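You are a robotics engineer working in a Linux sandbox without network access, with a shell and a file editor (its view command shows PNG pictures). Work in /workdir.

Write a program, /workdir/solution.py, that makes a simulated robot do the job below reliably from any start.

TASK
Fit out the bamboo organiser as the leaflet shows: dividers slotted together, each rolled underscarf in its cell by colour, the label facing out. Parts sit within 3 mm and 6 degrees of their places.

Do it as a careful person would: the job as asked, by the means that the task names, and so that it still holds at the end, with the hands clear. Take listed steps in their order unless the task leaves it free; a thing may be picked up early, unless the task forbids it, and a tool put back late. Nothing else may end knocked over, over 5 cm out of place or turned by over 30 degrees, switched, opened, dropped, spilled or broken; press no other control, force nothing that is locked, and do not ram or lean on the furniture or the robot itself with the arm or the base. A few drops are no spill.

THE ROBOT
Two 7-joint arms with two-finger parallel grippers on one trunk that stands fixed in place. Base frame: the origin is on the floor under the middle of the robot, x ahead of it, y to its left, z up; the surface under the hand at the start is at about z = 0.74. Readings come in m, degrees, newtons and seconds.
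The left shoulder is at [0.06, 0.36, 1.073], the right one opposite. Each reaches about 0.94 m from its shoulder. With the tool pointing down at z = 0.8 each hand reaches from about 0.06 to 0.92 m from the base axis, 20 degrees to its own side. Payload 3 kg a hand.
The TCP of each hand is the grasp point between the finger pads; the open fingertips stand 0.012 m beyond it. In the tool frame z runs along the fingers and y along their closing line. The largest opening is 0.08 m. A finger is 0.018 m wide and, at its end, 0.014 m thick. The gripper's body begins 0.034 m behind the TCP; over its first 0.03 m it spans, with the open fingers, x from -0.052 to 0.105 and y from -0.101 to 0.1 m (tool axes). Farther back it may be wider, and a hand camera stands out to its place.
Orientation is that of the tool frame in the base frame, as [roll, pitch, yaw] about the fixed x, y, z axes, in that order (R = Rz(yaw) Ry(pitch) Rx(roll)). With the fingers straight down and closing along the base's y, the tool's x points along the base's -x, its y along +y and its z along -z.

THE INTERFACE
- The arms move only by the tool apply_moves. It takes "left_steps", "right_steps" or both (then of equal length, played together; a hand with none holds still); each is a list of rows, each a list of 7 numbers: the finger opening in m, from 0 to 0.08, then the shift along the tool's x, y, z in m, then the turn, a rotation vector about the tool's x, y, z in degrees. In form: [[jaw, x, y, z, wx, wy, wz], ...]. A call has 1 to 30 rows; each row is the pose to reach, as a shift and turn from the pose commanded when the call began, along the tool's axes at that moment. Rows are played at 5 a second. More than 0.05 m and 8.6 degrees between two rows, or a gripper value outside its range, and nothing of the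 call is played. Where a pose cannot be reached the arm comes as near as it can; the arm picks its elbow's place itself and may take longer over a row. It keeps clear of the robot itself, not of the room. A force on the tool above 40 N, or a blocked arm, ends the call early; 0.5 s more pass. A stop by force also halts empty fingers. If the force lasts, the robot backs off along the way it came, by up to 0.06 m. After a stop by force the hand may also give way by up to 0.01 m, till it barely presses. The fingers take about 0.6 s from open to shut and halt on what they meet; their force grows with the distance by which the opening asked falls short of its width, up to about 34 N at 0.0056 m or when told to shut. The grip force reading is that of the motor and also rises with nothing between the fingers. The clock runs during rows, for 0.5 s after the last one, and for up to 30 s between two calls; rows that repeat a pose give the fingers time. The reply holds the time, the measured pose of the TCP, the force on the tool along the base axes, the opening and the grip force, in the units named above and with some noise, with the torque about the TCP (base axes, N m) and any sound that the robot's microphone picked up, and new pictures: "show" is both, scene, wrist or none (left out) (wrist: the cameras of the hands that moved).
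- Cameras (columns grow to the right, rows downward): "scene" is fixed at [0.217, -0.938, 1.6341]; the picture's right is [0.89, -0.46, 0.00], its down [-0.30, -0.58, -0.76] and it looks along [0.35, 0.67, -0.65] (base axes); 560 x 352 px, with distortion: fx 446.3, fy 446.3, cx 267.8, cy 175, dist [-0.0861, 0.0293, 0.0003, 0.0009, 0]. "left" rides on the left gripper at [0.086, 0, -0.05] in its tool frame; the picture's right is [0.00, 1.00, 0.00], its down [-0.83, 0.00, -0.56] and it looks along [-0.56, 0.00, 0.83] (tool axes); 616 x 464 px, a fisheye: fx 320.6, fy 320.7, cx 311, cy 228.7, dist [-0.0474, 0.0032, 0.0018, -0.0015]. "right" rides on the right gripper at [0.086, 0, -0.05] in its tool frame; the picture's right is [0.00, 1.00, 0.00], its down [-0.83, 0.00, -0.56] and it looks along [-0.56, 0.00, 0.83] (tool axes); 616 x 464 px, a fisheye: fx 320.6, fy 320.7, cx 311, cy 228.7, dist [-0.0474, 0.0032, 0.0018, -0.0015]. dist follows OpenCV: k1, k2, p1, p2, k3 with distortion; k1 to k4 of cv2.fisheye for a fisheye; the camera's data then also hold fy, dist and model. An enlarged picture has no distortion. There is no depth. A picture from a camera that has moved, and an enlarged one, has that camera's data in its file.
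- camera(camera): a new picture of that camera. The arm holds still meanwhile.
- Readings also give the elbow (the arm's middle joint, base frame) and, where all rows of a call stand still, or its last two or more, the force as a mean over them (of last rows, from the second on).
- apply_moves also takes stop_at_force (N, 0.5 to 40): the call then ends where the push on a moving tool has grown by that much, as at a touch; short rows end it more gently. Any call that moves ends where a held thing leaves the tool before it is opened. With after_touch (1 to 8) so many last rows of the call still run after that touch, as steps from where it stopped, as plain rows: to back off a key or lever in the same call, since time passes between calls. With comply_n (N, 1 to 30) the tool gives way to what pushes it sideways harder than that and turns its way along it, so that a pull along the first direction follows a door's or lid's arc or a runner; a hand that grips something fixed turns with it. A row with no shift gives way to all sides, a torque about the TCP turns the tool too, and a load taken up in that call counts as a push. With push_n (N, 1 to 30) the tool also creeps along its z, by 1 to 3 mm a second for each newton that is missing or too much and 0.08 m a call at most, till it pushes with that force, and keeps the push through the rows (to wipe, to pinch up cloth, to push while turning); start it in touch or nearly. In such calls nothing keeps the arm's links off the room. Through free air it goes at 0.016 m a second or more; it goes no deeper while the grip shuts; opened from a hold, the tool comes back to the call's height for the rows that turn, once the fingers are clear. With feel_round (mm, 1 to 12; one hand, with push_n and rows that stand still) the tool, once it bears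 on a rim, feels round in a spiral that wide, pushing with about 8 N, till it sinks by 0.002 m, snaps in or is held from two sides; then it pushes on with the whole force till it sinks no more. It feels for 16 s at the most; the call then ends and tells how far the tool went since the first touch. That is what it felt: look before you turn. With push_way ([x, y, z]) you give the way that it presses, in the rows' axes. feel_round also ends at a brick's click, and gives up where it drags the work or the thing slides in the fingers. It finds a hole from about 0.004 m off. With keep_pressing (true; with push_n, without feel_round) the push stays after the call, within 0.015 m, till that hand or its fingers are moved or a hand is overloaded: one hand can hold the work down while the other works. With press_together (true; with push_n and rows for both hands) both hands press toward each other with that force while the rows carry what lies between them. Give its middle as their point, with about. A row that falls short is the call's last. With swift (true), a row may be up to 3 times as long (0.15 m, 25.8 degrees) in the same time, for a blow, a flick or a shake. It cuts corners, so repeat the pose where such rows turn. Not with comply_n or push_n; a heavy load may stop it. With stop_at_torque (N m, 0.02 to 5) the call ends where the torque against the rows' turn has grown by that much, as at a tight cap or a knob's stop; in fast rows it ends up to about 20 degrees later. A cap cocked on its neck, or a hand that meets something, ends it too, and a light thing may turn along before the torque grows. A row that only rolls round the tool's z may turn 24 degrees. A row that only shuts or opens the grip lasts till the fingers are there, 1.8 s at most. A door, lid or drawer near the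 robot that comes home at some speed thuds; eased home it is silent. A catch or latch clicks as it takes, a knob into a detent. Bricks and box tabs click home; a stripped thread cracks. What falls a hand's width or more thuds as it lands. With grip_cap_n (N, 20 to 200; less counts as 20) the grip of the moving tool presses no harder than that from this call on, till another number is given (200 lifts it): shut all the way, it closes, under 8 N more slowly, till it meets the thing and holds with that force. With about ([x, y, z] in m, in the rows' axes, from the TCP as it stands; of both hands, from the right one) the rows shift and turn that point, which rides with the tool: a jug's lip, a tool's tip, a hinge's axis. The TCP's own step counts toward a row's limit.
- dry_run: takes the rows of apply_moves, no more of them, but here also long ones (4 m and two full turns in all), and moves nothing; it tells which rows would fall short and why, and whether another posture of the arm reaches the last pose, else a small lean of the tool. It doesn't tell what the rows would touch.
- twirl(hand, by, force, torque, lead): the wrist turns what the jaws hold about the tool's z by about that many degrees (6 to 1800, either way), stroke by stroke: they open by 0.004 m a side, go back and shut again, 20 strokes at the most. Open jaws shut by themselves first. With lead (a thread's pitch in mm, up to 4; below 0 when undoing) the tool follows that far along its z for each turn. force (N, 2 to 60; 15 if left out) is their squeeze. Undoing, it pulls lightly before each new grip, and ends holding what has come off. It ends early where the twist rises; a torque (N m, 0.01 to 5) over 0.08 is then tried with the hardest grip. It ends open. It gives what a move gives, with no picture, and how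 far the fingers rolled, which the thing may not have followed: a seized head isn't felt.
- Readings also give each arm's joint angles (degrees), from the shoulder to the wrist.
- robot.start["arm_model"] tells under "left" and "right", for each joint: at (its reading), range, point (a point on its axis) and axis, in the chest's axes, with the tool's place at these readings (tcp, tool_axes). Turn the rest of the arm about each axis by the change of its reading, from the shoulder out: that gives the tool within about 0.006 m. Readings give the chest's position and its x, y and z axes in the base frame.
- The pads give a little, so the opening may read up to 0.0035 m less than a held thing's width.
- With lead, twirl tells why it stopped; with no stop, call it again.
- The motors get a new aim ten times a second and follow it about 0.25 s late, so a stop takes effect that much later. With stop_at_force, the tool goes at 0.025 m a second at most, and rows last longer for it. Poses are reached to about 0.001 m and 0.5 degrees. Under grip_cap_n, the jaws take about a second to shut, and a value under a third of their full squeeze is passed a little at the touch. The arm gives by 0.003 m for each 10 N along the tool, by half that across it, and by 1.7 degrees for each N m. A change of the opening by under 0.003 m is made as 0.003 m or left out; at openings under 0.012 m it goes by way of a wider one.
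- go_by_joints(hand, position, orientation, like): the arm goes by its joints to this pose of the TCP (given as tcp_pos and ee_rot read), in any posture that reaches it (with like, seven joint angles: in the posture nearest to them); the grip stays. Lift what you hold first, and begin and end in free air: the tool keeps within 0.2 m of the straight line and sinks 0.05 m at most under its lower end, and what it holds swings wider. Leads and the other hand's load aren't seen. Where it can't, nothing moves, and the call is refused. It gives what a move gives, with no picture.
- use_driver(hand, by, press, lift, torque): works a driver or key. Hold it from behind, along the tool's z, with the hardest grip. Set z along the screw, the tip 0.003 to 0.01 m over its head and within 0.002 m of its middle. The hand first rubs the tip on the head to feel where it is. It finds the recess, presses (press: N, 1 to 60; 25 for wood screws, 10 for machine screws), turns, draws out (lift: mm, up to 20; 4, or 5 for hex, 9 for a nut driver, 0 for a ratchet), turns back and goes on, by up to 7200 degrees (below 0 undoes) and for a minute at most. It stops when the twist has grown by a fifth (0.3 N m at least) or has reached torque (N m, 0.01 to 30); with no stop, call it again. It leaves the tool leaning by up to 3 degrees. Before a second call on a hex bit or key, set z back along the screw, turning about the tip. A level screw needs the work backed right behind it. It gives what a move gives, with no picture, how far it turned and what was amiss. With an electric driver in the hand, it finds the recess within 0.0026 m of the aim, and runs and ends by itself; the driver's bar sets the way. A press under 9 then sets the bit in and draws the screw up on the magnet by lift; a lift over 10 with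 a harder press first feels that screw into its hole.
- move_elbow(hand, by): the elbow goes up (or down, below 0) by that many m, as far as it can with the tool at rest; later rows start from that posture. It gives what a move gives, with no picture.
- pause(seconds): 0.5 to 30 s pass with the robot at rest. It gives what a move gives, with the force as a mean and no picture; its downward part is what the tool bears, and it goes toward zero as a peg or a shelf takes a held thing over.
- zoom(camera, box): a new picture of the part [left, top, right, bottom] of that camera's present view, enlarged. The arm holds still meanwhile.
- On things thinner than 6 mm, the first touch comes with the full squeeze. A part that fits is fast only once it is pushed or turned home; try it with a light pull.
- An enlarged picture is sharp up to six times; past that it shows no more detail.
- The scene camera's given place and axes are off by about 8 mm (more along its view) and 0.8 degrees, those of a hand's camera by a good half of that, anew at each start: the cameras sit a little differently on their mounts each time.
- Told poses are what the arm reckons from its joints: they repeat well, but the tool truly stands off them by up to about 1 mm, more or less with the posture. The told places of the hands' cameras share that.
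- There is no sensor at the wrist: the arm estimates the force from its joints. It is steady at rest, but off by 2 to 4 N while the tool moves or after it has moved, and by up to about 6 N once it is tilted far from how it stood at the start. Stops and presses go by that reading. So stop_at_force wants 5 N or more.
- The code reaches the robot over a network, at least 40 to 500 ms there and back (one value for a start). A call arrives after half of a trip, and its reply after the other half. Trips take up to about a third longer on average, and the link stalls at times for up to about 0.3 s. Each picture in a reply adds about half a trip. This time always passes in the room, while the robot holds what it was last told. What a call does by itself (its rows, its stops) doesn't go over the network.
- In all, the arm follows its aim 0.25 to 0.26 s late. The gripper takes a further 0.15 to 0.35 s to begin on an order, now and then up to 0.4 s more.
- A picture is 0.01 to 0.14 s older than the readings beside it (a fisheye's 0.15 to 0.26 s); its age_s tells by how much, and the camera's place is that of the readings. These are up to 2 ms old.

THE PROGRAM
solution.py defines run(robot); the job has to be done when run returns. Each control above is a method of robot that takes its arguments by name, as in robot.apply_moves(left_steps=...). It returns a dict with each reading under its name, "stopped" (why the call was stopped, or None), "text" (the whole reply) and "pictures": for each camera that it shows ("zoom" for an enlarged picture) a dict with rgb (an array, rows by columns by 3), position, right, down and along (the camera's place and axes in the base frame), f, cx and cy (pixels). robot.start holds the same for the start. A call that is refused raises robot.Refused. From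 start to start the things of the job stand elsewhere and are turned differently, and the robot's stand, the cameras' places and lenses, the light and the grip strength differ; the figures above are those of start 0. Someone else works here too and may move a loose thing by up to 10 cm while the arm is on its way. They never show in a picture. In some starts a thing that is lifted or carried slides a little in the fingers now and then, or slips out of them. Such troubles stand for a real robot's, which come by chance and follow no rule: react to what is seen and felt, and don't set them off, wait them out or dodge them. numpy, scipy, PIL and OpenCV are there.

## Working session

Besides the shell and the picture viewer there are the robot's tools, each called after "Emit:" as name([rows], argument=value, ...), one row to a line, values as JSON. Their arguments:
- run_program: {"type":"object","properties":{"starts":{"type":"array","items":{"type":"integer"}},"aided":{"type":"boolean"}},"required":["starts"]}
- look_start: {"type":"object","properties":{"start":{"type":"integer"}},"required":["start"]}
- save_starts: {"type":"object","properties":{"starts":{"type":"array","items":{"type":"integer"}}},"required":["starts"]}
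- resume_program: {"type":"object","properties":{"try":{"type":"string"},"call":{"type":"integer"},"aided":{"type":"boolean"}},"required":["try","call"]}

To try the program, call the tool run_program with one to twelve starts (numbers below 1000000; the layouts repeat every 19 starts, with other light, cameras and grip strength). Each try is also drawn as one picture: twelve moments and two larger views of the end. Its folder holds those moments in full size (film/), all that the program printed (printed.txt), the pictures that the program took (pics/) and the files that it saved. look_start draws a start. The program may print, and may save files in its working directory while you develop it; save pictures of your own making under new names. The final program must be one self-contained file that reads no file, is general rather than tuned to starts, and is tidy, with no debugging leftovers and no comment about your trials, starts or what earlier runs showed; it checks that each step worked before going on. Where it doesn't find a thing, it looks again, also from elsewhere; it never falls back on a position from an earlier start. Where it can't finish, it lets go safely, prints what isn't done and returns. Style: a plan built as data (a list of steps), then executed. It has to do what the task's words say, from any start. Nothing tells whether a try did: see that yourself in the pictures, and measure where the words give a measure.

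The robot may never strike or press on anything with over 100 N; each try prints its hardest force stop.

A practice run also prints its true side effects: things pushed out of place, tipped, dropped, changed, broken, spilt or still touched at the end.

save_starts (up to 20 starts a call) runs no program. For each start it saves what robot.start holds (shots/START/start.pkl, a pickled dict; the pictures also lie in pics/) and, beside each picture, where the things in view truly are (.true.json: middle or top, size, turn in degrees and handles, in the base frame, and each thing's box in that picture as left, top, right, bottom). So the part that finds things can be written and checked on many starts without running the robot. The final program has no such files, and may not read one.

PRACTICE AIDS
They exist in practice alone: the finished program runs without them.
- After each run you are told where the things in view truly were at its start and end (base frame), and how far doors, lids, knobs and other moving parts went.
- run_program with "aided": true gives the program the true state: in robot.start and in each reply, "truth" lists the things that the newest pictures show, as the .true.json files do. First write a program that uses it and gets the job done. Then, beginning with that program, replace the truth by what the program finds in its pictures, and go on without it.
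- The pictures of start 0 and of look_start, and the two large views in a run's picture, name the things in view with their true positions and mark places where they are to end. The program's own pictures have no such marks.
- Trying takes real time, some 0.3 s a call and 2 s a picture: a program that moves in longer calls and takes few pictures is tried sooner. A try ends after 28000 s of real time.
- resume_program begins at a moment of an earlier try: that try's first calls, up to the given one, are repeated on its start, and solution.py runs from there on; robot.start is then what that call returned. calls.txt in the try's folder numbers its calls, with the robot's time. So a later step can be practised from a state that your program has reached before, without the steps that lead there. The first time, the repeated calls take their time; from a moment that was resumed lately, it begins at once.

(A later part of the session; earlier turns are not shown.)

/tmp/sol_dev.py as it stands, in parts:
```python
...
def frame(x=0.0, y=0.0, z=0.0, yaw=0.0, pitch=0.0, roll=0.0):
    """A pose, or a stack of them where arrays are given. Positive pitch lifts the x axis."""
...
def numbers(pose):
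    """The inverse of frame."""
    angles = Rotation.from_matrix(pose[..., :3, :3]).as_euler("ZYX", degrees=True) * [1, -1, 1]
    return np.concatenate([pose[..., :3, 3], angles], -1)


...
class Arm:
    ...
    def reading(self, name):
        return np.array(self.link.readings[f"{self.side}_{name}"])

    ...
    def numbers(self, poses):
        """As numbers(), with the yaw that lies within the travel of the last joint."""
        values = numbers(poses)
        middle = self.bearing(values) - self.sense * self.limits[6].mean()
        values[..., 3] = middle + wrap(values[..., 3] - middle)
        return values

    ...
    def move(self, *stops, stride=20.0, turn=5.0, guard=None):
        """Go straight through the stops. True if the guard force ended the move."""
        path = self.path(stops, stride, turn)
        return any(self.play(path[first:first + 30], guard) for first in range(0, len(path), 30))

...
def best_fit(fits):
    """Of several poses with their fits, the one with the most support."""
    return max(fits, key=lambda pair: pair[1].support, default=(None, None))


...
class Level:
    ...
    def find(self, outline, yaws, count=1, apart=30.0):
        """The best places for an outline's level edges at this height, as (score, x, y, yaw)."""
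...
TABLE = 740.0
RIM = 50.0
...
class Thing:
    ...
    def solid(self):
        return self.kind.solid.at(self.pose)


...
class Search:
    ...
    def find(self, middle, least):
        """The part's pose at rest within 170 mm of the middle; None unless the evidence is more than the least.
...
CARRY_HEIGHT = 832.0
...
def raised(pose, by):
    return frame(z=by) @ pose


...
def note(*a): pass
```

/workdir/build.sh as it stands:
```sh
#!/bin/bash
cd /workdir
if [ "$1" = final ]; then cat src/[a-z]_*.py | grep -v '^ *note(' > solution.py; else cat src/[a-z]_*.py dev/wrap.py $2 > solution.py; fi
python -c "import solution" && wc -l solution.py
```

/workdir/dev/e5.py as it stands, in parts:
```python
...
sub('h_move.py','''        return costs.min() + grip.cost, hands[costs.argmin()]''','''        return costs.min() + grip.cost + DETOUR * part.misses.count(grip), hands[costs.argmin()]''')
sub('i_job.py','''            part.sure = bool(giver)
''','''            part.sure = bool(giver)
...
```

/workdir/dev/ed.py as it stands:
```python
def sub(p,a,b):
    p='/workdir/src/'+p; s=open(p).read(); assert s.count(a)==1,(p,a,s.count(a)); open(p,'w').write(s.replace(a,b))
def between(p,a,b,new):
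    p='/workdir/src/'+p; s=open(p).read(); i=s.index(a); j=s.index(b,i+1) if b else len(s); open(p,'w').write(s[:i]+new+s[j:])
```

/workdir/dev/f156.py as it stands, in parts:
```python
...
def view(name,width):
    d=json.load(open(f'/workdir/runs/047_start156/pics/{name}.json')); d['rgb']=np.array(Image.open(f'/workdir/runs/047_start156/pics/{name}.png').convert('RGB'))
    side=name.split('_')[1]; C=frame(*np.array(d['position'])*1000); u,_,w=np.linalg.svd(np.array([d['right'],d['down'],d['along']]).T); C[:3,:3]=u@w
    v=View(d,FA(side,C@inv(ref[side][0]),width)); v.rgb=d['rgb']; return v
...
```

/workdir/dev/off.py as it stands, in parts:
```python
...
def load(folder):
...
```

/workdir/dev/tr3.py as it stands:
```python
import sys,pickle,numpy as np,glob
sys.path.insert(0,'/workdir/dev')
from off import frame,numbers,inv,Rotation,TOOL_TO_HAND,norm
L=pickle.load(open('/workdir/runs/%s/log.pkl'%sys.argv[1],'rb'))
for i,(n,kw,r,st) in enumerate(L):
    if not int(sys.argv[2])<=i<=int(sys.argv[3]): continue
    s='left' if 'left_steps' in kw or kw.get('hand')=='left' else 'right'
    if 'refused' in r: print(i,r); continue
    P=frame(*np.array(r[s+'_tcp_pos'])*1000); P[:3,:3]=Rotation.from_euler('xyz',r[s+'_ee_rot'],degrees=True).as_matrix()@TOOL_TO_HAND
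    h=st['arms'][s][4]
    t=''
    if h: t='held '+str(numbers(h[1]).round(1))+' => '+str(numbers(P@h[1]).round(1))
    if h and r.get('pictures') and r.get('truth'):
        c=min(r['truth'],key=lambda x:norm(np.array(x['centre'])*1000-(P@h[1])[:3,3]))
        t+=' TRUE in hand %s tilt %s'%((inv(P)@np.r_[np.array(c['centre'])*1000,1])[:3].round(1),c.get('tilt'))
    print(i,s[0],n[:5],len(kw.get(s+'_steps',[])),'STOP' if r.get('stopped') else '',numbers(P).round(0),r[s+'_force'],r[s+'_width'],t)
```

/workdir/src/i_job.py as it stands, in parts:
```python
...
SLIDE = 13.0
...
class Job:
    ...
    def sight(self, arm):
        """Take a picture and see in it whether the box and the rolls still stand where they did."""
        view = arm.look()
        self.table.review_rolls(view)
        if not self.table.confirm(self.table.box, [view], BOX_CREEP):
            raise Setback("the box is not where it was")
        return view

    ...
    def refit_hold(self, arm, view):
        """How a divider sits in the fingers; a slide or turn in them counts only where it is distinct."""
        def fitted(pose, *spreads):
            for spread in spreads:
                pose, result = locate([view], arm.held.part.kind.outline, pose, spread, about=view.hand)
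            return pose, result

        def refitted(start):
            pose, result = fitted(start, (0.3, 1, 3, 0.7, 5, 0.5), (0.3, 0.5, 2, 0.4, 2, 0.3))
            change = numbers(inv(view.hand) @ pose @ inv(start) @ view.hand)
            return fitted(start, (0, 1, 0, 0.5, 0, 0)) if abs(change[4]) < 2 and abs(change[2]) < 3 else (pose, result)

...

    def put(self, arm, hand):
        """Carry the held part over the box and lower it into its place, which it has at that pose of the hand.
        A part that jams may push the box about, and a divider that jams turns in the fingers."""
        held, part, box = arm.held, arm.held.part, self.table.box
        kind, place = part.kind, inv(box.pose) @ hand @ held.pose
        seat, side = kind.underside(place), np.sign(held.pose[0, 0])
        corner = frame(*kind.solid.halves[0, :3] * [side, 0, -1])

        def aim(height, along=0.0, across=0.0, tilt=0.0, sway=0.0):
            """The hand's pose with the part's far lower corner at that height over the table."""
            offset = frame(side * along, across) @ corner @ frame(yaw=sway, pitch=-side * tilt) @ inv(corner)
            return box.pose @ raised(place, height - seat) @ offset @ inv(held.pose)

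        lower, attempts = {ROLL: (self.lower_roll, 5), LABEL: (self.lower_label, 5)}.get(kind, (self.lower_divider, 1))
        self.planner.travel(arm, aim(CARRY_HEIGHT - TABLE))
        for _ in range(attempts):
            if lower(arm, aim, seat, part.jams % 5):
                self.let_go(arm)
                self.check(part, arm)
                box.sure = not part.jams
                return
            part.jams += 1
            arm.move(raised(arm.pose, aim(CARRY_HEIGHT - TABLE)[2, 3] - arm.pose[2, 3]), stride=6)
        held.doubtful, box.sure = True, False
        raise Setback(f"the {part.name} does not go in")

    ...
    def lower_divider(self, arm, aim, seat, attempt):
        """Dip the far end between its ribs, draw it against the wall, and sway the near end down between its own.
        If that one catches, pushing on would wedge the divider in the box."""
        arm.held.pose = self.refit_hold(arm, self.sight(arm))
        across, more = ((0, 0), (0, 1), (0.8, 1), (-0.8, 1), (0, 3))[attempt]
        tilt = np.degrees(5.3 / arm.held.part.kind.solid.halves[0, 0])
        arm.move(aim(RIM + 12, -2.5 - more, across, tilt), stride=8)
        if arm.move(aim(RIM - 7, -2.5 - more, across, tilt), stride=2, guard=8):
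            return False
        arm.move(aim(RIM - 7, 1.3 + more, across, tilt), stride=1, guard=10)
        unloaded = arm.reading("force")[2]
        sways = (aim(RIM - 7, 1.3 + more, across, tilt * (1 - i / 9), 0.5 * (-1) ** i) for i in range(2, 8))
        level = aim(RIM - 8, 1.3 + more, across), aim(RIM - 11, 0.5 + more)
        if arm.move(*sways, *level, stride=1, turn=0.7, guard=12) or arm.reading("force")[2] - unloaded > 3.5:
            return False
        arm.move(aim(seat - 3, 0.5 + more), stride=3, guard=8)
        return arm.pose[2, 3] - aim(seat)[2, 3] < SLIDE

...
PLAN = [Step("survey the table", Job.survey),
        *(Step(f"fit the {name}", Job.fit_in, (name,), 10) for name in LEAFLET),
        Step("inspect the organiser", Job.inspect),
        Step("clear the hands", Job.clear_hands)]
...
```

```bash
cd /workdir/dev; python - <<'E'
import pickle,numpy as np
np.set_printoptions(precision=1,suppress=True,linewidth=200)
R=pickle.load(open('/tmp/t90.pkl','rb'))
for r in R:
    if r[0][0]=='r' and (abs(r[5][1][2]-r[3][2])>2.2 or abs(r[5][0][2]-r[3][2])>2.2 or abs(abs(r[5][1][4])-r[4])>1.8): print(r[0],r[1][0],'base',r[2][[0,2,4]],'true',r[3][[0,2]],r[4],*[o[[2,4]] for o in r[5]])
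print(sum(r[0][0]=='r' for r in R))
E
```

```text
r040_115/57 l base [ 15.5 -14.5  -0.2] true [ 15.9 -14.3] 0 [-18.5  -1.3] [-18.2  -0.2] [-18.5  -1.3]
r041_116/55 l base [ 14.8 -15.3  -0.2] true [ 13.9 -21.2] 4 [-15.2  -3.1] [-15.2  -3.1] [-15.2  -3.1]
r041_119/38 l base [ 15.2 -15.2  -0.3] true [ 14.3 -25.3] 11 [-13.6  -2.6] [-13.6  -2.6] [-13.6  -2.6]
r052_141/206 s base [  4.9 -14.6   0.1] true [ -0.5 -14.4] 1 [-19.2   0.1] [-14.6   0.1] [-14.7  -0.3]
r052_147/111 l base [ -4.9 -15.3  -0.2] true [ -1.2 -15.7] 0 [-16.2   2.2] [-16.2   2.2] [-16.2   2.2]
r052_156/38 l base [-10.1 -15.3  -0. ] true [ -0.3 -15.1] 1 [-11.4   2.2] [-11.4   2.2] [-11.4   2.2]
r053_141/38 l base [-10.1 -14.6   0.1] true [ -0.6 -25.7] 0 [-25.9   0.1] [-20.6   3.4] [-20.6   3.4]
r053_156/38 l base [ -9.6 -14.7  -0. ] true [  1.1 -14.6] 0 [-10.2   3.5] [-10.2   3.5] [-10.2   3.5]
r054_143/171 s base [  9.6 -14.8  -0.1] true [ -0.3 -19.1] 0 [-17.1  -0.1] [-14.8  -0.1] [-17.6  -0.4]
r054_147/38 l base [ 10.1 -15.3  -0.2] true [ -0.4 -15.3] 0 [-18.1  -2.2] [-18.1  -2.2] [-18.1  -2.2]
r054_156/294 s base [  4.9 -15.2  -0. ] true [  1.4 -15.7] 1 [-15.9  -3.1] [-15.9  -3.1] [-15.9  -3.1]
r055_142/40 l base [ -0.4 -15.1  -0.1] true [ -0.2 -19.4] 0 [-15.1  -0.1] [-15.1  -0.1] [-16.3   0.2]
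r055_142/237 s base [ -2.8 -14.6  -9.9] true [ -1.2 -14.6] 0 [-14.6  -9.9] [-14.6  -9.9] [-15.3  -9.3]
r056_142/95 l base [  2.6 -14.9  10.2] true [  1.5 -14.8] 0 [-14.9  10.2] [-14.9  10.2] [-15.8   8.7]
r056_142/130 s base [ -0.8 -15.3   0.3] true [ -1.9 -18.2] 0 [-15.3   0.3] [-15.3   0.3] [-15.2   0.5]
r056_142/147 s base [ -0.1 -14.3   0.2] true [ -0.3 -14.9] 1 [-29.9   0.2] [-14.3   0.2] [-13.1  -0.1]
r056_149/39 l base [  0.4 -15.5  -0.1] true [  0.2 -17.8] 1 [-14.2   2. ] [-14.2   2. ] [-14.2   2. ]
r056_149/99 l base [ -0.  -15.6   0.3] true [ -0.8 -18.2] 0 [-15.6   0.3] [-15.6   0.3] [-18.6  -0.8]
r056_156/55 l base [ -0.2 -14.9   0. ] true [  1.1 -15. ] 0 [-11.6   2. ] [-11.6   2. ] [-11.6   2. ]
202
```

```bash
cd /workdir/dev; python - <<'E'
from ed import *
J='i_job.py'
between(J,'''        def refitted(start):''','''    def put(self''','''        believed = arm.held.pose
        guesses = view.hand @ frame(z=range(0, -17, -2)) @ believed
        steady, *slides = (fitted(guess, (0, 1, 1, 0.5, 0, 0)) for guess in guesses)
        slid = best_fit(slides)
        starts = [guesses[0], slid[0]] if slid[1].support > steady[1].support + 0.1 else guesses[:1]
        pose, result = best_fit(fitted(start, (0.3, 1, 3, 0.7, 5, 0.5), (0.3, 0.5, 2, 0.4, 2, 0.3)) for start in starts)
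        slide, swing = numbers(inv(view.hand) @ pose @ inv(believed))[[2, 4]]
        if abs(swing) < 2:
            pose, _ = fitted(view.hand @ frame(z=slide * (abs(slide) > 3)) @ believed, (0, 1, 0, 0.5, 0, 0))
        return inv(view.hand) @ pose if result.support > 0.45 else believed

''')
E
cat > exp11.py <<'E'


# experiment: repeated insertions with wrong beliefs, three variants
_N={}; _ERR=[(1.5,0),(0,1),(-1.5,0),(0,-1),(1.2,-0.6),(-1.2,0.6),(1.2,0.6)]; _K=[0]
def _try(self,arm,aim,seat,variant):
    tilt = np.degrees(5.3 / arm.held.part.kind.solid.halves[0, 0])
    arm.move(aim(RIM + 12, -2.5, 0, tilt), stride=8)
    if arm.move(aim(RIM - 7, -2.5, 0, tilt), stride=2, guard=8): return 'dip'
    arm.move(aim(RIM - 7, 1.3, 0, tilt), stride=1, guard=10)
    unloaded = arm.reading("force")[2]
    creep={'A':0,'B':0,'C':1.2}[variant]
    sways = [aim(RIM - 7, 1.3+creep*i/7, 0, tilt * (1 - i / 9), 0.5 * (-1) ** i) for i in range(2, 8)] if variant!='A' else []
    if arm.move(*sways, aim(RIM - 8, 1.3+creep), aim(RIM - 11, 0.5+creep), stride=1, turn=0.7, guard=12): return 'guard'
    dz=arm.reading("force")[2] - unloaded
    if dz > 3.5: return 'caught'
    arm.move(aim(seat - 3, 0.5+creep), stride=3, guard=8)
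    return 'in' if arm.pose[2, 3] - aim(seat)[2, 3] < SLIDE else 'late'
_lower=Job.lower_divider
def _new_lower(self,arm,aim,seat,attempt):
    held=arm.held; name=held.part.name
    while _N.get(name,0)<6:
        _N[name]=_N.get(name,0)+1; k=_K[0]+int(self.table.rack.pose[0,3]); _K[0]+=1
        true=self.refit_hold(arm,self.sight(arm)); y,yaw=_ERR[k%7]; v='ABC'[k%3]
        held.pose=frame(0,y,0,yaw)@true
        res=_try(self,arm,aim,seat,v); note('trial',v,res,y,yaw,name); held.pose=true
        if res!='in': return False
        arm.move(raised(arm.pose, aim(CARRY_HEIGHT - TABLE)[2, 3] - arm.pose[2, 3]), stride=10)
    return _lower(self,arm,aim,seat,0)
Job.lower_divider=_new_lower
del PLAN[5:-1]
_carry=carry_out
def carry_out(job,step):
    import io,contextlib
    step.attempts=14
    with contextlib.redirect_stdout(io.StringIO()) as s: r=_carry(job,step)
    note(s.getvalue()); return r
E
cd ..; ./build.sh dev dev/exp11.py
```

```text
1836 solution.py
```

Emit:
run_program(starts=[140,142,144,146,156,149], aided=true)

```text
start 140: the program ran to its end; ended at 1114 s after 480 calls; force stops 0; side effects: none; picture: runs/057_start140/film.png
truly, at the start (base frame, m): bamboo organiser middle [0.613, 0.15, 0.765], turned 81.0 degrees; long divider middle [0.503, 0.502, 0.765], turned -8.0 degrees; short divider middle [0.492, 0.426, 0.765], turned -8.0 degrees; long divider middle [0.498, 0.464, 0.765], turned -8.0 degrees; short divider middle [0.487, 0.389, 0.765], turned -8.0 degrees; label card middle [0.482, 0.351, 0.768], turned -8.0 degrees; rolled underscarf middle [0.584, -0.163, 0.774], turned 72.0 degrees; rolled underscarf middle [0.722, -0.26, 0.774], turned 3.0 degrees; rolled underscarf middle [0.44, -0.004, 0.774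], turned -169.0 degrees; rolled underscarf middle [0.786, -0.036, 0.774], turned -118.0 degrees; rolled underscarf middle [0.505, -0.22, 0.774], turned -113.0 degrees; rolled underscarf middle [0.631, -0.069, 0.774], turned 176.0 degrees; rolled underscarf middle [0.462, -0.127, 0.774], turned -90.0 degrees; rolled underscarf middle [0.604, -0.276, 0.774], turned 176.0 degrees; rolled underscarf middle [0.769, -0.149, 0.774], turned -136.0 degrees; divider rack middle [0.492, 0.426, 0.748], turned -98.0 degrees
truly, at the end (base frame, m): bamboo organiser middle [0.619, 0.119, 0.765], turned 82.0 degrees; long divider middle [0.644, 0.116, 0.768], turned -99.0 degrees; short divider middle [0.611, 0.088, 0.768], turned -9.0 degrees; long divider middle [0.589, 0.124, 0.768], turned -99.0 degrees; short divider middle [0.621, 0.151, 0.768], turned -8.0 degrees; label card middle [0.482, 0.352, 0.768], turned -8.0 degrees; rolled underscarf middle [0.584, -0.163, 0.774], turned 72.0 degrees; rolled underscarf middle [0.722, -0.26, 0.774], turned 3.0 degrees; rolled underscarf middle [0.44, -0.004, 0.774], turned -169.0 degrees; rolled underscarf middle [0.786, -0.036, 0.774], turned -118.0 degrees; rolled underscarf middle [0.505, -0.22, 0.774], turned -113.0 degrees; rolled underscarf middle [0.631, -0.069, 0.774], turned 176.0 degrees; rolled underscarf middle [0.462, -0.127, 0.774], turned -90.0 degrees; rolled underscarf middle [0.604, -0.276, 0.774], turned 176.0 degrees; rolled underscarf middle [0.769, -0.149, 0.774], turned -136.0 degrees; short arm middle [0.524, -0.359, 0.754], turned 0.0 degrees
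#480 All parts are seen to sit in their places.
#480 cpu 102 real 817

start 142: the program ran to its end; ended at 1400 s after 526 calls; force stops 0; side effects: none; picture: runs/057_start142/film.png
truly, at the start (base frame, m): bamboo organiser middle [0.632, 0.032, 0.765], turned -101.0 degrees; long divider middle [0.646, 0.328, 0.765], turned -26.0 degrees; short divider middle [0.613, 0.26, 0.765], turned -26.0 degrees; long divider middle [0.63, 0.294, 0.765], turned -26.0 degrees; short divider middle [0.597, 0.226, 0.765], turned -26.0 degrees; label card middle [0.58, 0.191, 0.768], turned -26.0 degrees; rolled underscarf middle [0.716, -0.231, 0.774], turned -10.0 degrees; rolled underscarf middle [0.905, -0.236, 0.774], turned 125.0 degrees; rolled underscarf middle [0.579, -0.141, 0.774], turned -167.0 degrees; rolled underscarf middle [0.751, -0.147, 0.774], turned -56.0 degrees; rolled underscarf middle [0.553, -0.349, 0.774], turned -26.0 degrees; rolled underscarf middle [0.654, -0.152, 0.774], turned -26.0 degrees; rolled underscarf middle [0.464, -0.109, 0.774], turned -147.0 degrees; rolled underscarf middle [0.591, -0.237, 0.774], turned -95.0 degrees; rolled underscarf middle [0.816, -0.233, 0.774], turned 47.0 degrees; divider rack middle [0.613, 0.26, 0.748], turned -116.0 degrees
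truly, at the end (base frame, m): bamboo organiser middle [0.632, 0.022, 0.765], turned -100.0 degrees; long divider middle [0.607, 0.027, 0.768], turned 79.0 degrees; short divider middle [0.64, 0.053, 0.768], turned -10.0 degrees; long divider middle [0.661, 0.017, 0.768], turned 80.0 degrees; short divider middle [0.628, -0.01, 0.768], turned -10.0 degrees; label card middle [0.58, 0.191, 0.768], turned -26.0 degrees; rolled underscarf middle [0.716, -0.231, 0.774], turned -10.0 degrees; rolled underscarf middle [0.905, -0.236, 0.774], turned 125.0 degrees; rolled underscarf middle [0.579, -0.141, 0.774], turned -167.0 degrees; rolled underscarf middle [0.751, -0.147, 0.774], turned -56.0 degrees; rolled underscarf middle [0.553, -0.349, 0.774], turned -26.0 degrees; rolled underscarf middle [0.654, -0.152, 0.774], turned -26.0 degrees; rolled underscarf middle [0.464, -0.109, 0.774], turned -147.0 degrees; rolled underscarf middle [0.591, -0.237, 0.774], turned -95.0 degrees; rolled underscarf middle [0.816, -0.233, 0.774], turned 47.0 degrees
#526 All parts are seen to sit in their places.
#526 cpu 114 real 960

start 144: the program ran to its end; ended at 1255 s after 494 calls; force stops 0; side effects: none; picture: runs/057_start144/film.png
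truly, at the start (base frame, m): bamboo organiser middle [0.554, 0.056, 0.765], turned 108.0 degrees; long divider middle [0.578, 0.401, 0.765], turned 19.0 degrees; short divider middle [0.602, 0.329, 0.765], turned 19.0 degrees; long divider middle [0.59, 0.365, 0.765], turned 19.0 degrees; short divider middle [0.615, 0.293, 0.765], turned 19.0 degrees; label card middle [0.627, 0.257, 0.768], turned 19.0 degrees; rolled underscarf middle [0.618, -0.218, 0.774], turned 88.0 degrees; rolled underscarf middle [0.855, -0.203, 0.774], turned -110.0 degrees; rolled underscarf middle [0.506, -0.122, 0.774], turned -169.0 degrees; rolled underscarf middle [0.705, -0.134, 0.774], turned -33.0 degrees; rolled underscarf middle [0.498, -0.315, 0.774], turned 49.0 degrees; rolled underscarf middle [0.608, -0.13, 0.774], turned -8.0 degrees; rolled underscarf middle [0.46, -0.212, 0.774], turned 18.0 degrees; rolled underscarf middle [0.69, -0.359, 0.774], turned -116.0 degrees; rolled underscarf middle [0.708, -0.26, 0.774], turned 13.0 degrees; divider rack middle [0.602, 0.329, 0.748], turned -71.0 degrees
truly, at the end (base frame, m): bamboo organiser middle [0.564, 0.036, 0.765], turned 105.0 degrees; long divider middle [0.588, 0.042, 0.768], turned -75.0 degrees; short divider middle [0.569, 0.004, 0.768], turned 15.0 degrees; long divider middle [0.535, 0.028, 0.768], turned -75.0 degrees; short divider middle [0.553, 0.067, 0.768], turned 15.0 degrees; label card middle [0.627, 0.257, 0.768], turned 19.0 degrees; rolled underscarf middle [0.618, -0.218, 0.774], turned 88.0 degrees; rolled underscarf middle [0.855, -0.203, 0.774], turned -110.0 degrees; rolled underscarf middle [0.506, -0.122, 0.774], turned -169.0 degrees; rolled underscarf middle [0.705, -0.134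, 0.774], turned -33.0 degrees; rolled underscarf middle [0.498, -0.315, 0.774], turned 49.0 degrees; rolled underscarf middle [0.608, -0.13, 0.774], turned -8.0 degrees; rolled underscarf middle [0.46, -0.212, 0.774], turned 18.0 degrees; rolled underscarf middle [0.69, -0.359, 0.774], turned -116.0 degrees; rolled underscarf middle [0.708, -0.26, 0.774], turned 13.0 degrees; short arm middle [0.524, -0.415, 0.754], turned 0.0 degrees
#494 All parts are seen to sit in their places.
#494 cpu 106 real 851

start 146: the program ran to its end; ended at 1593 s after 606 calls; force stops 0; side effects: none; picture: runs/057_start146/film.png
truly, at the start (base frame, m): bamboo organiser middle [0.672, 0.064, 0.765], turned 82.0 degrees; long divider middle [0.745, 0.406, 0.765], turned 17.0 degrees; short divider middle [0.767, 0.333, 0.765], turned 17.0 degrees; long divider middle [0.756, 0.37, 0.765], turned 17.0 degrees; short divider middle [0.778, 0.297, 0.765], turned 17.0 degrees; label card middle [0.789, 0.26, 0.768], turned 17.0 degrees; rolled underscarf middle [0.709, -0.188, 0.774], turned 80.0 degrees; rolled underscarf middle [0.796, -0.316, 0.774], turned 36.0 degrees; rolled underscarf middle [0.493, -0.16, 0.774], turned -65.0 degrees; rolled underscarf middle [0.714, -0.118, 0.774], turned -9.0 degrees; rolled underscarf middle [0.593, -0.323, 0.774], turned -21.0 degrees; rolled underscarf middle [0.6, -0.139, 0.774], turned 101.0 degrees; rolled underscarf middle [0.618, -0.216, 0.774], turned 20.0 degrees; rolled underscarf middle [0.711, -0.334, 0.774], turned 62.0 degrees; rolled underscarf middle [0.783, -0.193, 0.774], turned 64.0 degrees; short arm middle [0.574, -0.415, 0.754], turned 0.0 degrees
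truly, at the end (base frame, m): bamboo organiser middle [0.678, 0.039, 0.765], turned 82.0 degrees; long divider middle [0.702, 0.036, 0.768], turned -97.0 degrees; short divider middle [0.671, 0.007, 0.768], turned -8.0 degrees; long divider middle [0.647, 0.043, 0.768], turned -97.0 degrees; short divider middle [0.678, 0.071, 0.768], turned -7.0 degrees; label card middle [0.789, 0.26, 0.768], turned 17.0 degrees; rolled underscarf middle [0.709, -0.188, 0.774], turned 80.0 degrees; rolled underscarf middle [0.796, -0.316, 0.774], turned 36.0 degrees; rolled underscarf middle [0.493, -0.16, 0.774], turned -65.0 degrees; rolled underscarf middle [0.714, -0.118, 0.774], turned -9.0 degrees; rolled underscarf middle [0.593, -0.323, 0.774], turned -21.0 degrees; rolled underscarf middle [0.6, -0.139, 0.774], turned 101.0 degrees; rolled underscarf middle [0.618, -0.216, 0.774], turned 20.0 degrees; rolled underscarf middle [0.711, -0.334, 0.774], turned 62.0 degrees; rolled underscarf middle [0.783, -0.193, 0.774], turned 64.0 degrees
#606 All parts are seen to sit in their places.
#606 cpu 136 real 1077

start 156: the program ran to its end; ended at 1586 s after 648 calls; force stops 0; side effects: none; picture: runs/057_start156/film.png
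truly, at the start (base frame, m): bamboo organiser middle [0.707, 0.126, 0.765], turned -76.0 degrees; long divider middle [0.661, 0.429, 0.765], turned -22.0 degrees; short divider middle [0.632, 0.359, 0.765], turned -22.0 degrees; long divider middle [0.647, 0.394, 0.765], turned -22.0 degrees; short divider middle [0.618, 0.324, 0.765], turned -22.0 degrees; label card middle [0.603, 0.289, 0.768], turned -22.0 degrees; rolled underscarf middle [0.631, -0.13, 0.774], turned -92.0 degrees; rolled underscarf middle [0.825, -0.272, 0.774], turned 155.0 degrees; rolled underscarf middle [0.466, -0.021, 0.774], turned 97.0 degrees; rolled underscarf middle [0.787, -0.064, 0.774], turned -155.0 degrees; rolled underscarf middle [0.638, -0.295, 0.774], turned -114.0 degrees; rolled underscarf middle [0.63, -0.045, 0.774], turned -132.0 degrees; rolled underscarf middle [0.5, -0.141, 0.774], turned 128.0 degrees; rolled underscarf middle [0.722, -0.252, 0.774], turned 85.0 degrees; rolled underscarf middle [0.78, -0.137, 0.774], turned 91.0 degrees; divider rack middle [0.632, 0.359, 0.748], turned -112.0 degrees
truly, at the end (base frame, m): bamboo organiser middle [0.721, 0.123, 0.765], turned -80.0 degrees; long divider middle [0.696, 0.119, 0.768], turned 100.0 degrees; short divider middle [0.717, 0.154, 0.768], turned 10.0 degrees; long divider middle [0.75, 0.128, 0.768], turned -80.0 degrees; short divider middle [0.728, 0.092, 0.768], turned 10.0 degrees; label card middle [0.603, 0.289, 0.768], turned -22.0 degrees; rolled underscarf middle [0.631, -0.13, 0.774], turned -92.0 degrees; rolled underscarf middle [0.825, -0.272, 0.774], turned 155.0 degrees; rolled underscarf middle [0.466, -0.021, 0.774], turned 97.0 degrees; rolled underscarf middle [0.787, -0.064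, 0.774], turned -155.0 degrees; rolled underscarf middle [0.638, -0.295, 0.774], turned -114.0 degrees; rolled underscarf middle [0.63, -0.045, 0.774], turned -132.0 degrees; rolled underscarf middle [0.5, -0.141, 0.774], turned 128.0 degrees; rolled underscarf middle [0.722, -0.252, 0.774], turned 85.0 degrees; rolled underscarf middle [0.78, -0.137, 0.774], turned 91.0 degrees
#648 All parts are seen to sit in their places.
#648 cpu 169 real 1129

start 149: the program ran to its end; ended at 1137 s after 432 calls; force stops 0; side effects: none; picture: runs/057_start149/film.png
truly, at the start (base frame, m): bamboo organiser middle [0.686, 0.165, 0.765], turned 25.0 degrees; long divider middle [0.727, 0.513, 0.765], turned -18.0 degrees; short divider middle [0.704, 0.44, 0.765], turned -18.0 degrees; long divider middle [0.716, 0.477, 0.765], turned -18.0 degrees; short divider middle [0.692, 0.404, 0.765], turned -18.0 degrees; label card middle [0.681, 0.368, 0.768], turned -18.0 degrees; rolled underscarf middle [0.771, -0.114, 0.774], turned 76.0 degrees; rolled underscarf middle [0.851, -0.227, 0.774], turned 129.0 degrees; rolled underscarf middle [0.623, -0.054, 0.774], turned -71.0 degrees; rolled underscarf middle [0.855, -0.06, 0.774], turned 142.0 degrees; rolled underscarf middle [0.575, -0.226, 0.774], turned -152.0 degrees; rolled underscarf middle [0.864, 0.046, 0.774], turned 92.0 degrees; rolled underscarf middle [0.496, -0.031, 0.774], turned -126.0 degrees; rolled underscarf middle [0.684, -0.135, 0.774], turned 108.0 degrees; rolled underscarf middle [0.756, -0.033, 0.774], turned -94.0 degrees; short arm middle [0.624, -0.315, 0.754], turned 0.0 degrees
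truly, at the end (base frame, m): bamboo organiser middle [0.715, 0.145, 0.765], turned 24.0 degrees; long divider middle [0.725, 0.123, 0.768], turned 24.0 degrees; short divider middle [0.684, 0.135, 0.768], turned -67.0 degrees; long divider middle [0.703, 0.173, 0.768], turned 23.0 degrees; short divider middle [0.743, 0.161, 0.768], turned -66.0 degrees; label card middle [0.681, 0.368, 0.768], turned -18.0 degrees; rolled underscarf middle [0.771, -0.114, 0.774], turned 76.0 degrees; rolled underscarf middle [0.851, -0.227, 0.774], turned 129.0 degrees; rolled underscarf middle [0.623, -0.054, 0.774], turned -71.0 degrees; rolled underscarf middle [0.855, -0.06, 0.774], turned 142.0 degrees; rolled underscarf middle [0.575, -0.226, 0.774], turned -152.0 degrees; rolled underscarf middle [0.864, 0.046, 0.774], turned 92.0 degrees; rolled underscarf middle [0.496, -0.031, 0.774], turned -126.0 degrees; rolled underscarf middle [0.684, -0.135, 0.774], turned 108.0 degrees; rolled underscarf middle [0.756, -0.033, 0.774], turned -94.0 degrees
#432 All parts are seen to sit in their places.
#432 cpu 87 real 798
```

```bash
cd /workdir/runs; cat 057_*/notes.txt | grep trial | awk '{print $3,$4}' | sort | uniq -c; cat 057_*/notes.txt | grep trial | grep -v ' in ' | awk '{print $3,$4,$5,$6,$8}' | sort | tr '\n' ';'; echo; grep -h "fit the" 057_*/notes.txt | sed 's/.*divider: //; s/\(first\|second\) \(long\|short\) //' | sort | uniq -c
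```

```text
     11 A caught
      2 A dip
      3 A guard
     28 A in
      4 A late
      7 B caught
      3 B dip
      4 B guard
     32 B in
      2 B late
      6 C caught
      1 C dip
      1 C guard
     38 C in
      2 C late
A caught -1.2 0.6 long;A caught -1.2 0.6 short;A caught 0 -1 long;A caught 0 1 long;A caught 1.2 -0.6 long;A caught 1.2 -0.6 short;A caught 1.2 0.6 long;A caught 1.2 0.6 short;A caught 1.5 0 long;A caught 1.5 0 long;A caught 1.5 0 short;A dip 0 1 short;A dip 1.2 0.6 short;A guard -1.5 0 long;A guard 1.2 0.6 short;A guard 1.2 0.6 short;A late 0 1 long;A late 1.2 -0.6 long;A late 1.2 -0.6 long;A late 1.2 0.6 long;B caught -1.2 0.6 long;B caught 0 -1 long;B caught 1.2 -0.6 long;B caught 1.2 -0.6 short;B caught 1.2 -0.6 short;B caught 1.2 -0.6 short;B caught 1.5 0 short;B dip 1.2 0.6 long;B dip 1.2 0.6 short;B dip 1.5 0 short;B guard -1.5 0 short;B guard 0 1 short;B guard 1.2 0.6 long;B guard 1.2 0.6 short;B late 1.2 0.6 long;B late 1.5 0 long;C caught -1.5 0 long;C caught 0 -1 long;C caught 0 1 short;C caught 1.2 -0.6 short;C caught 1.2 -0.6 short;C caught 1.5 0 long;C dip -1.5 0 short;C guard 1.2 0.6 long;C late 0 -1 long;C late 1.2 0.6 long;
     45 the divider does not go in
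      2 the divider is no longer between the fingers
      1 the left hand fell short of its aim
```

```bash
cd /workdir/dev; grep -H "fell short" ../runs/057_*/notes.txt; python - <<'E'
from ed import *
J='i_job.py'
sub(J,'''        sways = (aim(RIM - 7, 1.3 + more, across, tilt * (1 - i / 9), 0.5 * (-1) ** i) for i in range(2, 8))
        level = aim(RIM - 8, 1.3 + more, across), aim(RIM - 11, 0.5 + more)
''','''        sways = (aim(RIM - 7, 1.3 + more + i / 6, across, tilt * (1 - i / 9), 0.5 * (-1) ** i) for i in range(2, 8))
        level = aim(RIM - 8, 2.5 + more, across), aim(RIM - 11, 1.7 + more)
''')
sub(J,'''        arm.move(aim(seat - 3, 0.5 + more), stride=3, guard=8)
''','''        arm.move(aim(seat - 3, 1.7 + more), stride=3, guard=8)
''')
sub(J,'''Dip the far end between its ribs, draw it against the wall, and sway the near end down between its own.
''','''Dip the far end between its ribs, keep it against the wall, and sway the near end down between its own.
''')
E
cd ..; ./build.sh dev; grep -h "check" runs/057_*/notes.txt | head -3
```

```text
../runs/057_start149/notes.txt:#280 fit the second short divider: the left hand fell short of its aim
1800 solution.py
#119 check second long divider 0.69 288 [ 0.2 -0.  -0.4 -0.1 -0.3 -0. ]
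#281 check first long divider 0.59 343 [-0.  -0.2  1.7  0.3 -0.1  0. ]
#376 check second short divider 0.63 261 [ 0.1  0.5  2.  -0.1  0.3  0. ]
```

```bash
cd /workdir/dev; python tr3.py 057_start149 274 284 | cut -c1-200; python - <<'E'
import pickle
L=pickle.load(open('/workdir/runs/057_start149/log.pkl','rb'))
n,kw,r,st=L[280]; print(n,[ [round(x,4) for x in row] for row in kw['left_steps'][-2:]],r['stopped']); t=r['text']; print(t[t.find('left_joint'):][:120], t[-700:])
E
```

```text
274 l apply 9  [737. 174. 867. -65.   0.  -1.] [-0.9, -0.4, -0.7] 0.0032 held [ -0.5   0.3 -15.3   0.1   0.    0.3] => [737.3 174.1 852.  -64.8   0.2  -0.2]
275 l apply 1  [737. 174. 868. -65.   0.  -1.] [-0.9, -0.4, -0.6] 0.0032 held [ -0.5   0.3 -15.3   0.1   0.    0.3] => [737.4 174.  852.2 -64.8   0.2  -0.2] TRUE in hand [ -0.7  -0.  -15.5] tilt 0
276 l apply 4  [737. 172. 843. -65.  -4.  -0.] [-0.5, -1.1, -0.7] 0.0032 held [ -0.5   1.6 -15.3   0.7   0.    0.3] => [737.8 174.  827.5 -64.6  -3.7   0.3]
277 l apply 10  [737. 173. 826. -66.  -3.  -0.] [-2.4, 2.9, 4.8] 0.0032 held [ -0.5   1.6 -15.3   0.7   0.    0.3] => [737.6 175.2 810.8 -65.1  -3.4  -0.1]
278 l apply 6  [739. 169. 824. -65.  -4.  -0.] [-1.9, 3.0, 6.3] 0.0035 held [ -0.5   1.6 -15.3   0.7   0.    0.3] => [739.3 171.2 808.9 -64.4  -3.9   0. ]
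279 l apply 11  [739. 169. 819. -65.  -1.   0.] [2.3, -2.0, 10.4] 0.0035 held [ -0.5   1.6 -15.3   0.7   0.    0.3] => [740.4 170.1 803.9 -64.7  -0.8   0.4]
280 l apply 9  [736. 171. 860. -66.  -1.  -0.] [-1.1, -0.7, -1.2] 0.0035 held [ -0.5   0.4 -15.3   0.1   0.    0.3] => [736.5 171.3 844.5 -65.6  -0.5  -0.1]
281 l apply 6  [736. 171. 900. -66.  -1.  -0.] [-0.8, -0.8, -0.8] 0.0035 held [ -0.5   0.4 -15.3   0.1   0.    0.3] => [736.2 171.4 884.4 -65.6  -0.5  -0.1]
282 l apply 2  [738. 172. 868. -65.   0.  -0.] [-0.2, 0.1, 0.9] 0.0035 held [ -0.5   0.4 -15.3   0.1   0.    0.3] => [738.  172.4 852.6 -64.4   0.3   0.1]
283 l apply 1  [738. 172. 868. -65.   0.  -0.] [-0.1, 0.2, 0.6] 0.0035 held [ -0.5   0.4 -15.3   0.1   0.    0.3] => [738.2 172.7 852.6 -64.4   0.3   0.1] TRUE in hand [ -0.8   0.3 -14.9] tilt 2
284 l apply 4  [737. 169. 843. -67.  -4.  -0.] [-1.4, -0.5, -1.1] 0.0035 held [ -0.5   1.8 -15.3   0.1   0.    0.3] => [738.1 171.4 828.  -66.4  -3.8   0. ]
apply_moves [[0.0, 0.0006, 0.0001, -0.0429, 0.0, 0.0, 0.0], [0.0, 0.0007, 0.0001, -0.0482, 0.0, 0.0, 0.0]] None
left_joint angles: [-0.6, 43.6, 20.0, 88.5, -17.6, 51.6, -40.2]
left_elbow: [0.334, 0.335, 1.2481]
right_tcp_pos: [0.442 left_ee_rot: [-179.6, -0.5, 114.3]
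left_force: [-1.1, -0.7, -1.2]
left_ft_torque: [0.03, 0.08, -0.39]
left_width: 0.0035
left_gripper_force: 30.9
left_joint angles: [-0.6, 43.6, 20.0, 88.5, -17.6, 51.6, -40.2]
left_elbow: [0.334, 0.335, 1.2481]
right_tcp_pos: [0.4421, -0.3604, 1.1807]
right_ee_rot: [179.8, -0.1, -179.9]
right_force: [-0.4, 0.4, 0.1]
right_ft_torque: [-0.18, 0.03, -0.17]
right_width: 0.08
right_gripper_force: 0.0
right_joint angles: [-13.4, -32.8, 10.5, 133.7, 5.9, 78.8, -5.8]
right_elbow: [-0.037, -0.322, 1.383]
left joints allow a turn about the tool's z of: [180.0, -190.0]
chest position: [0.0, -0.0001, 1.073]
chest axes: [[1.0, 0.0, 0.0], [0.0, 1.0, 0.0], [0.0, 0.0, 1.0]]
```

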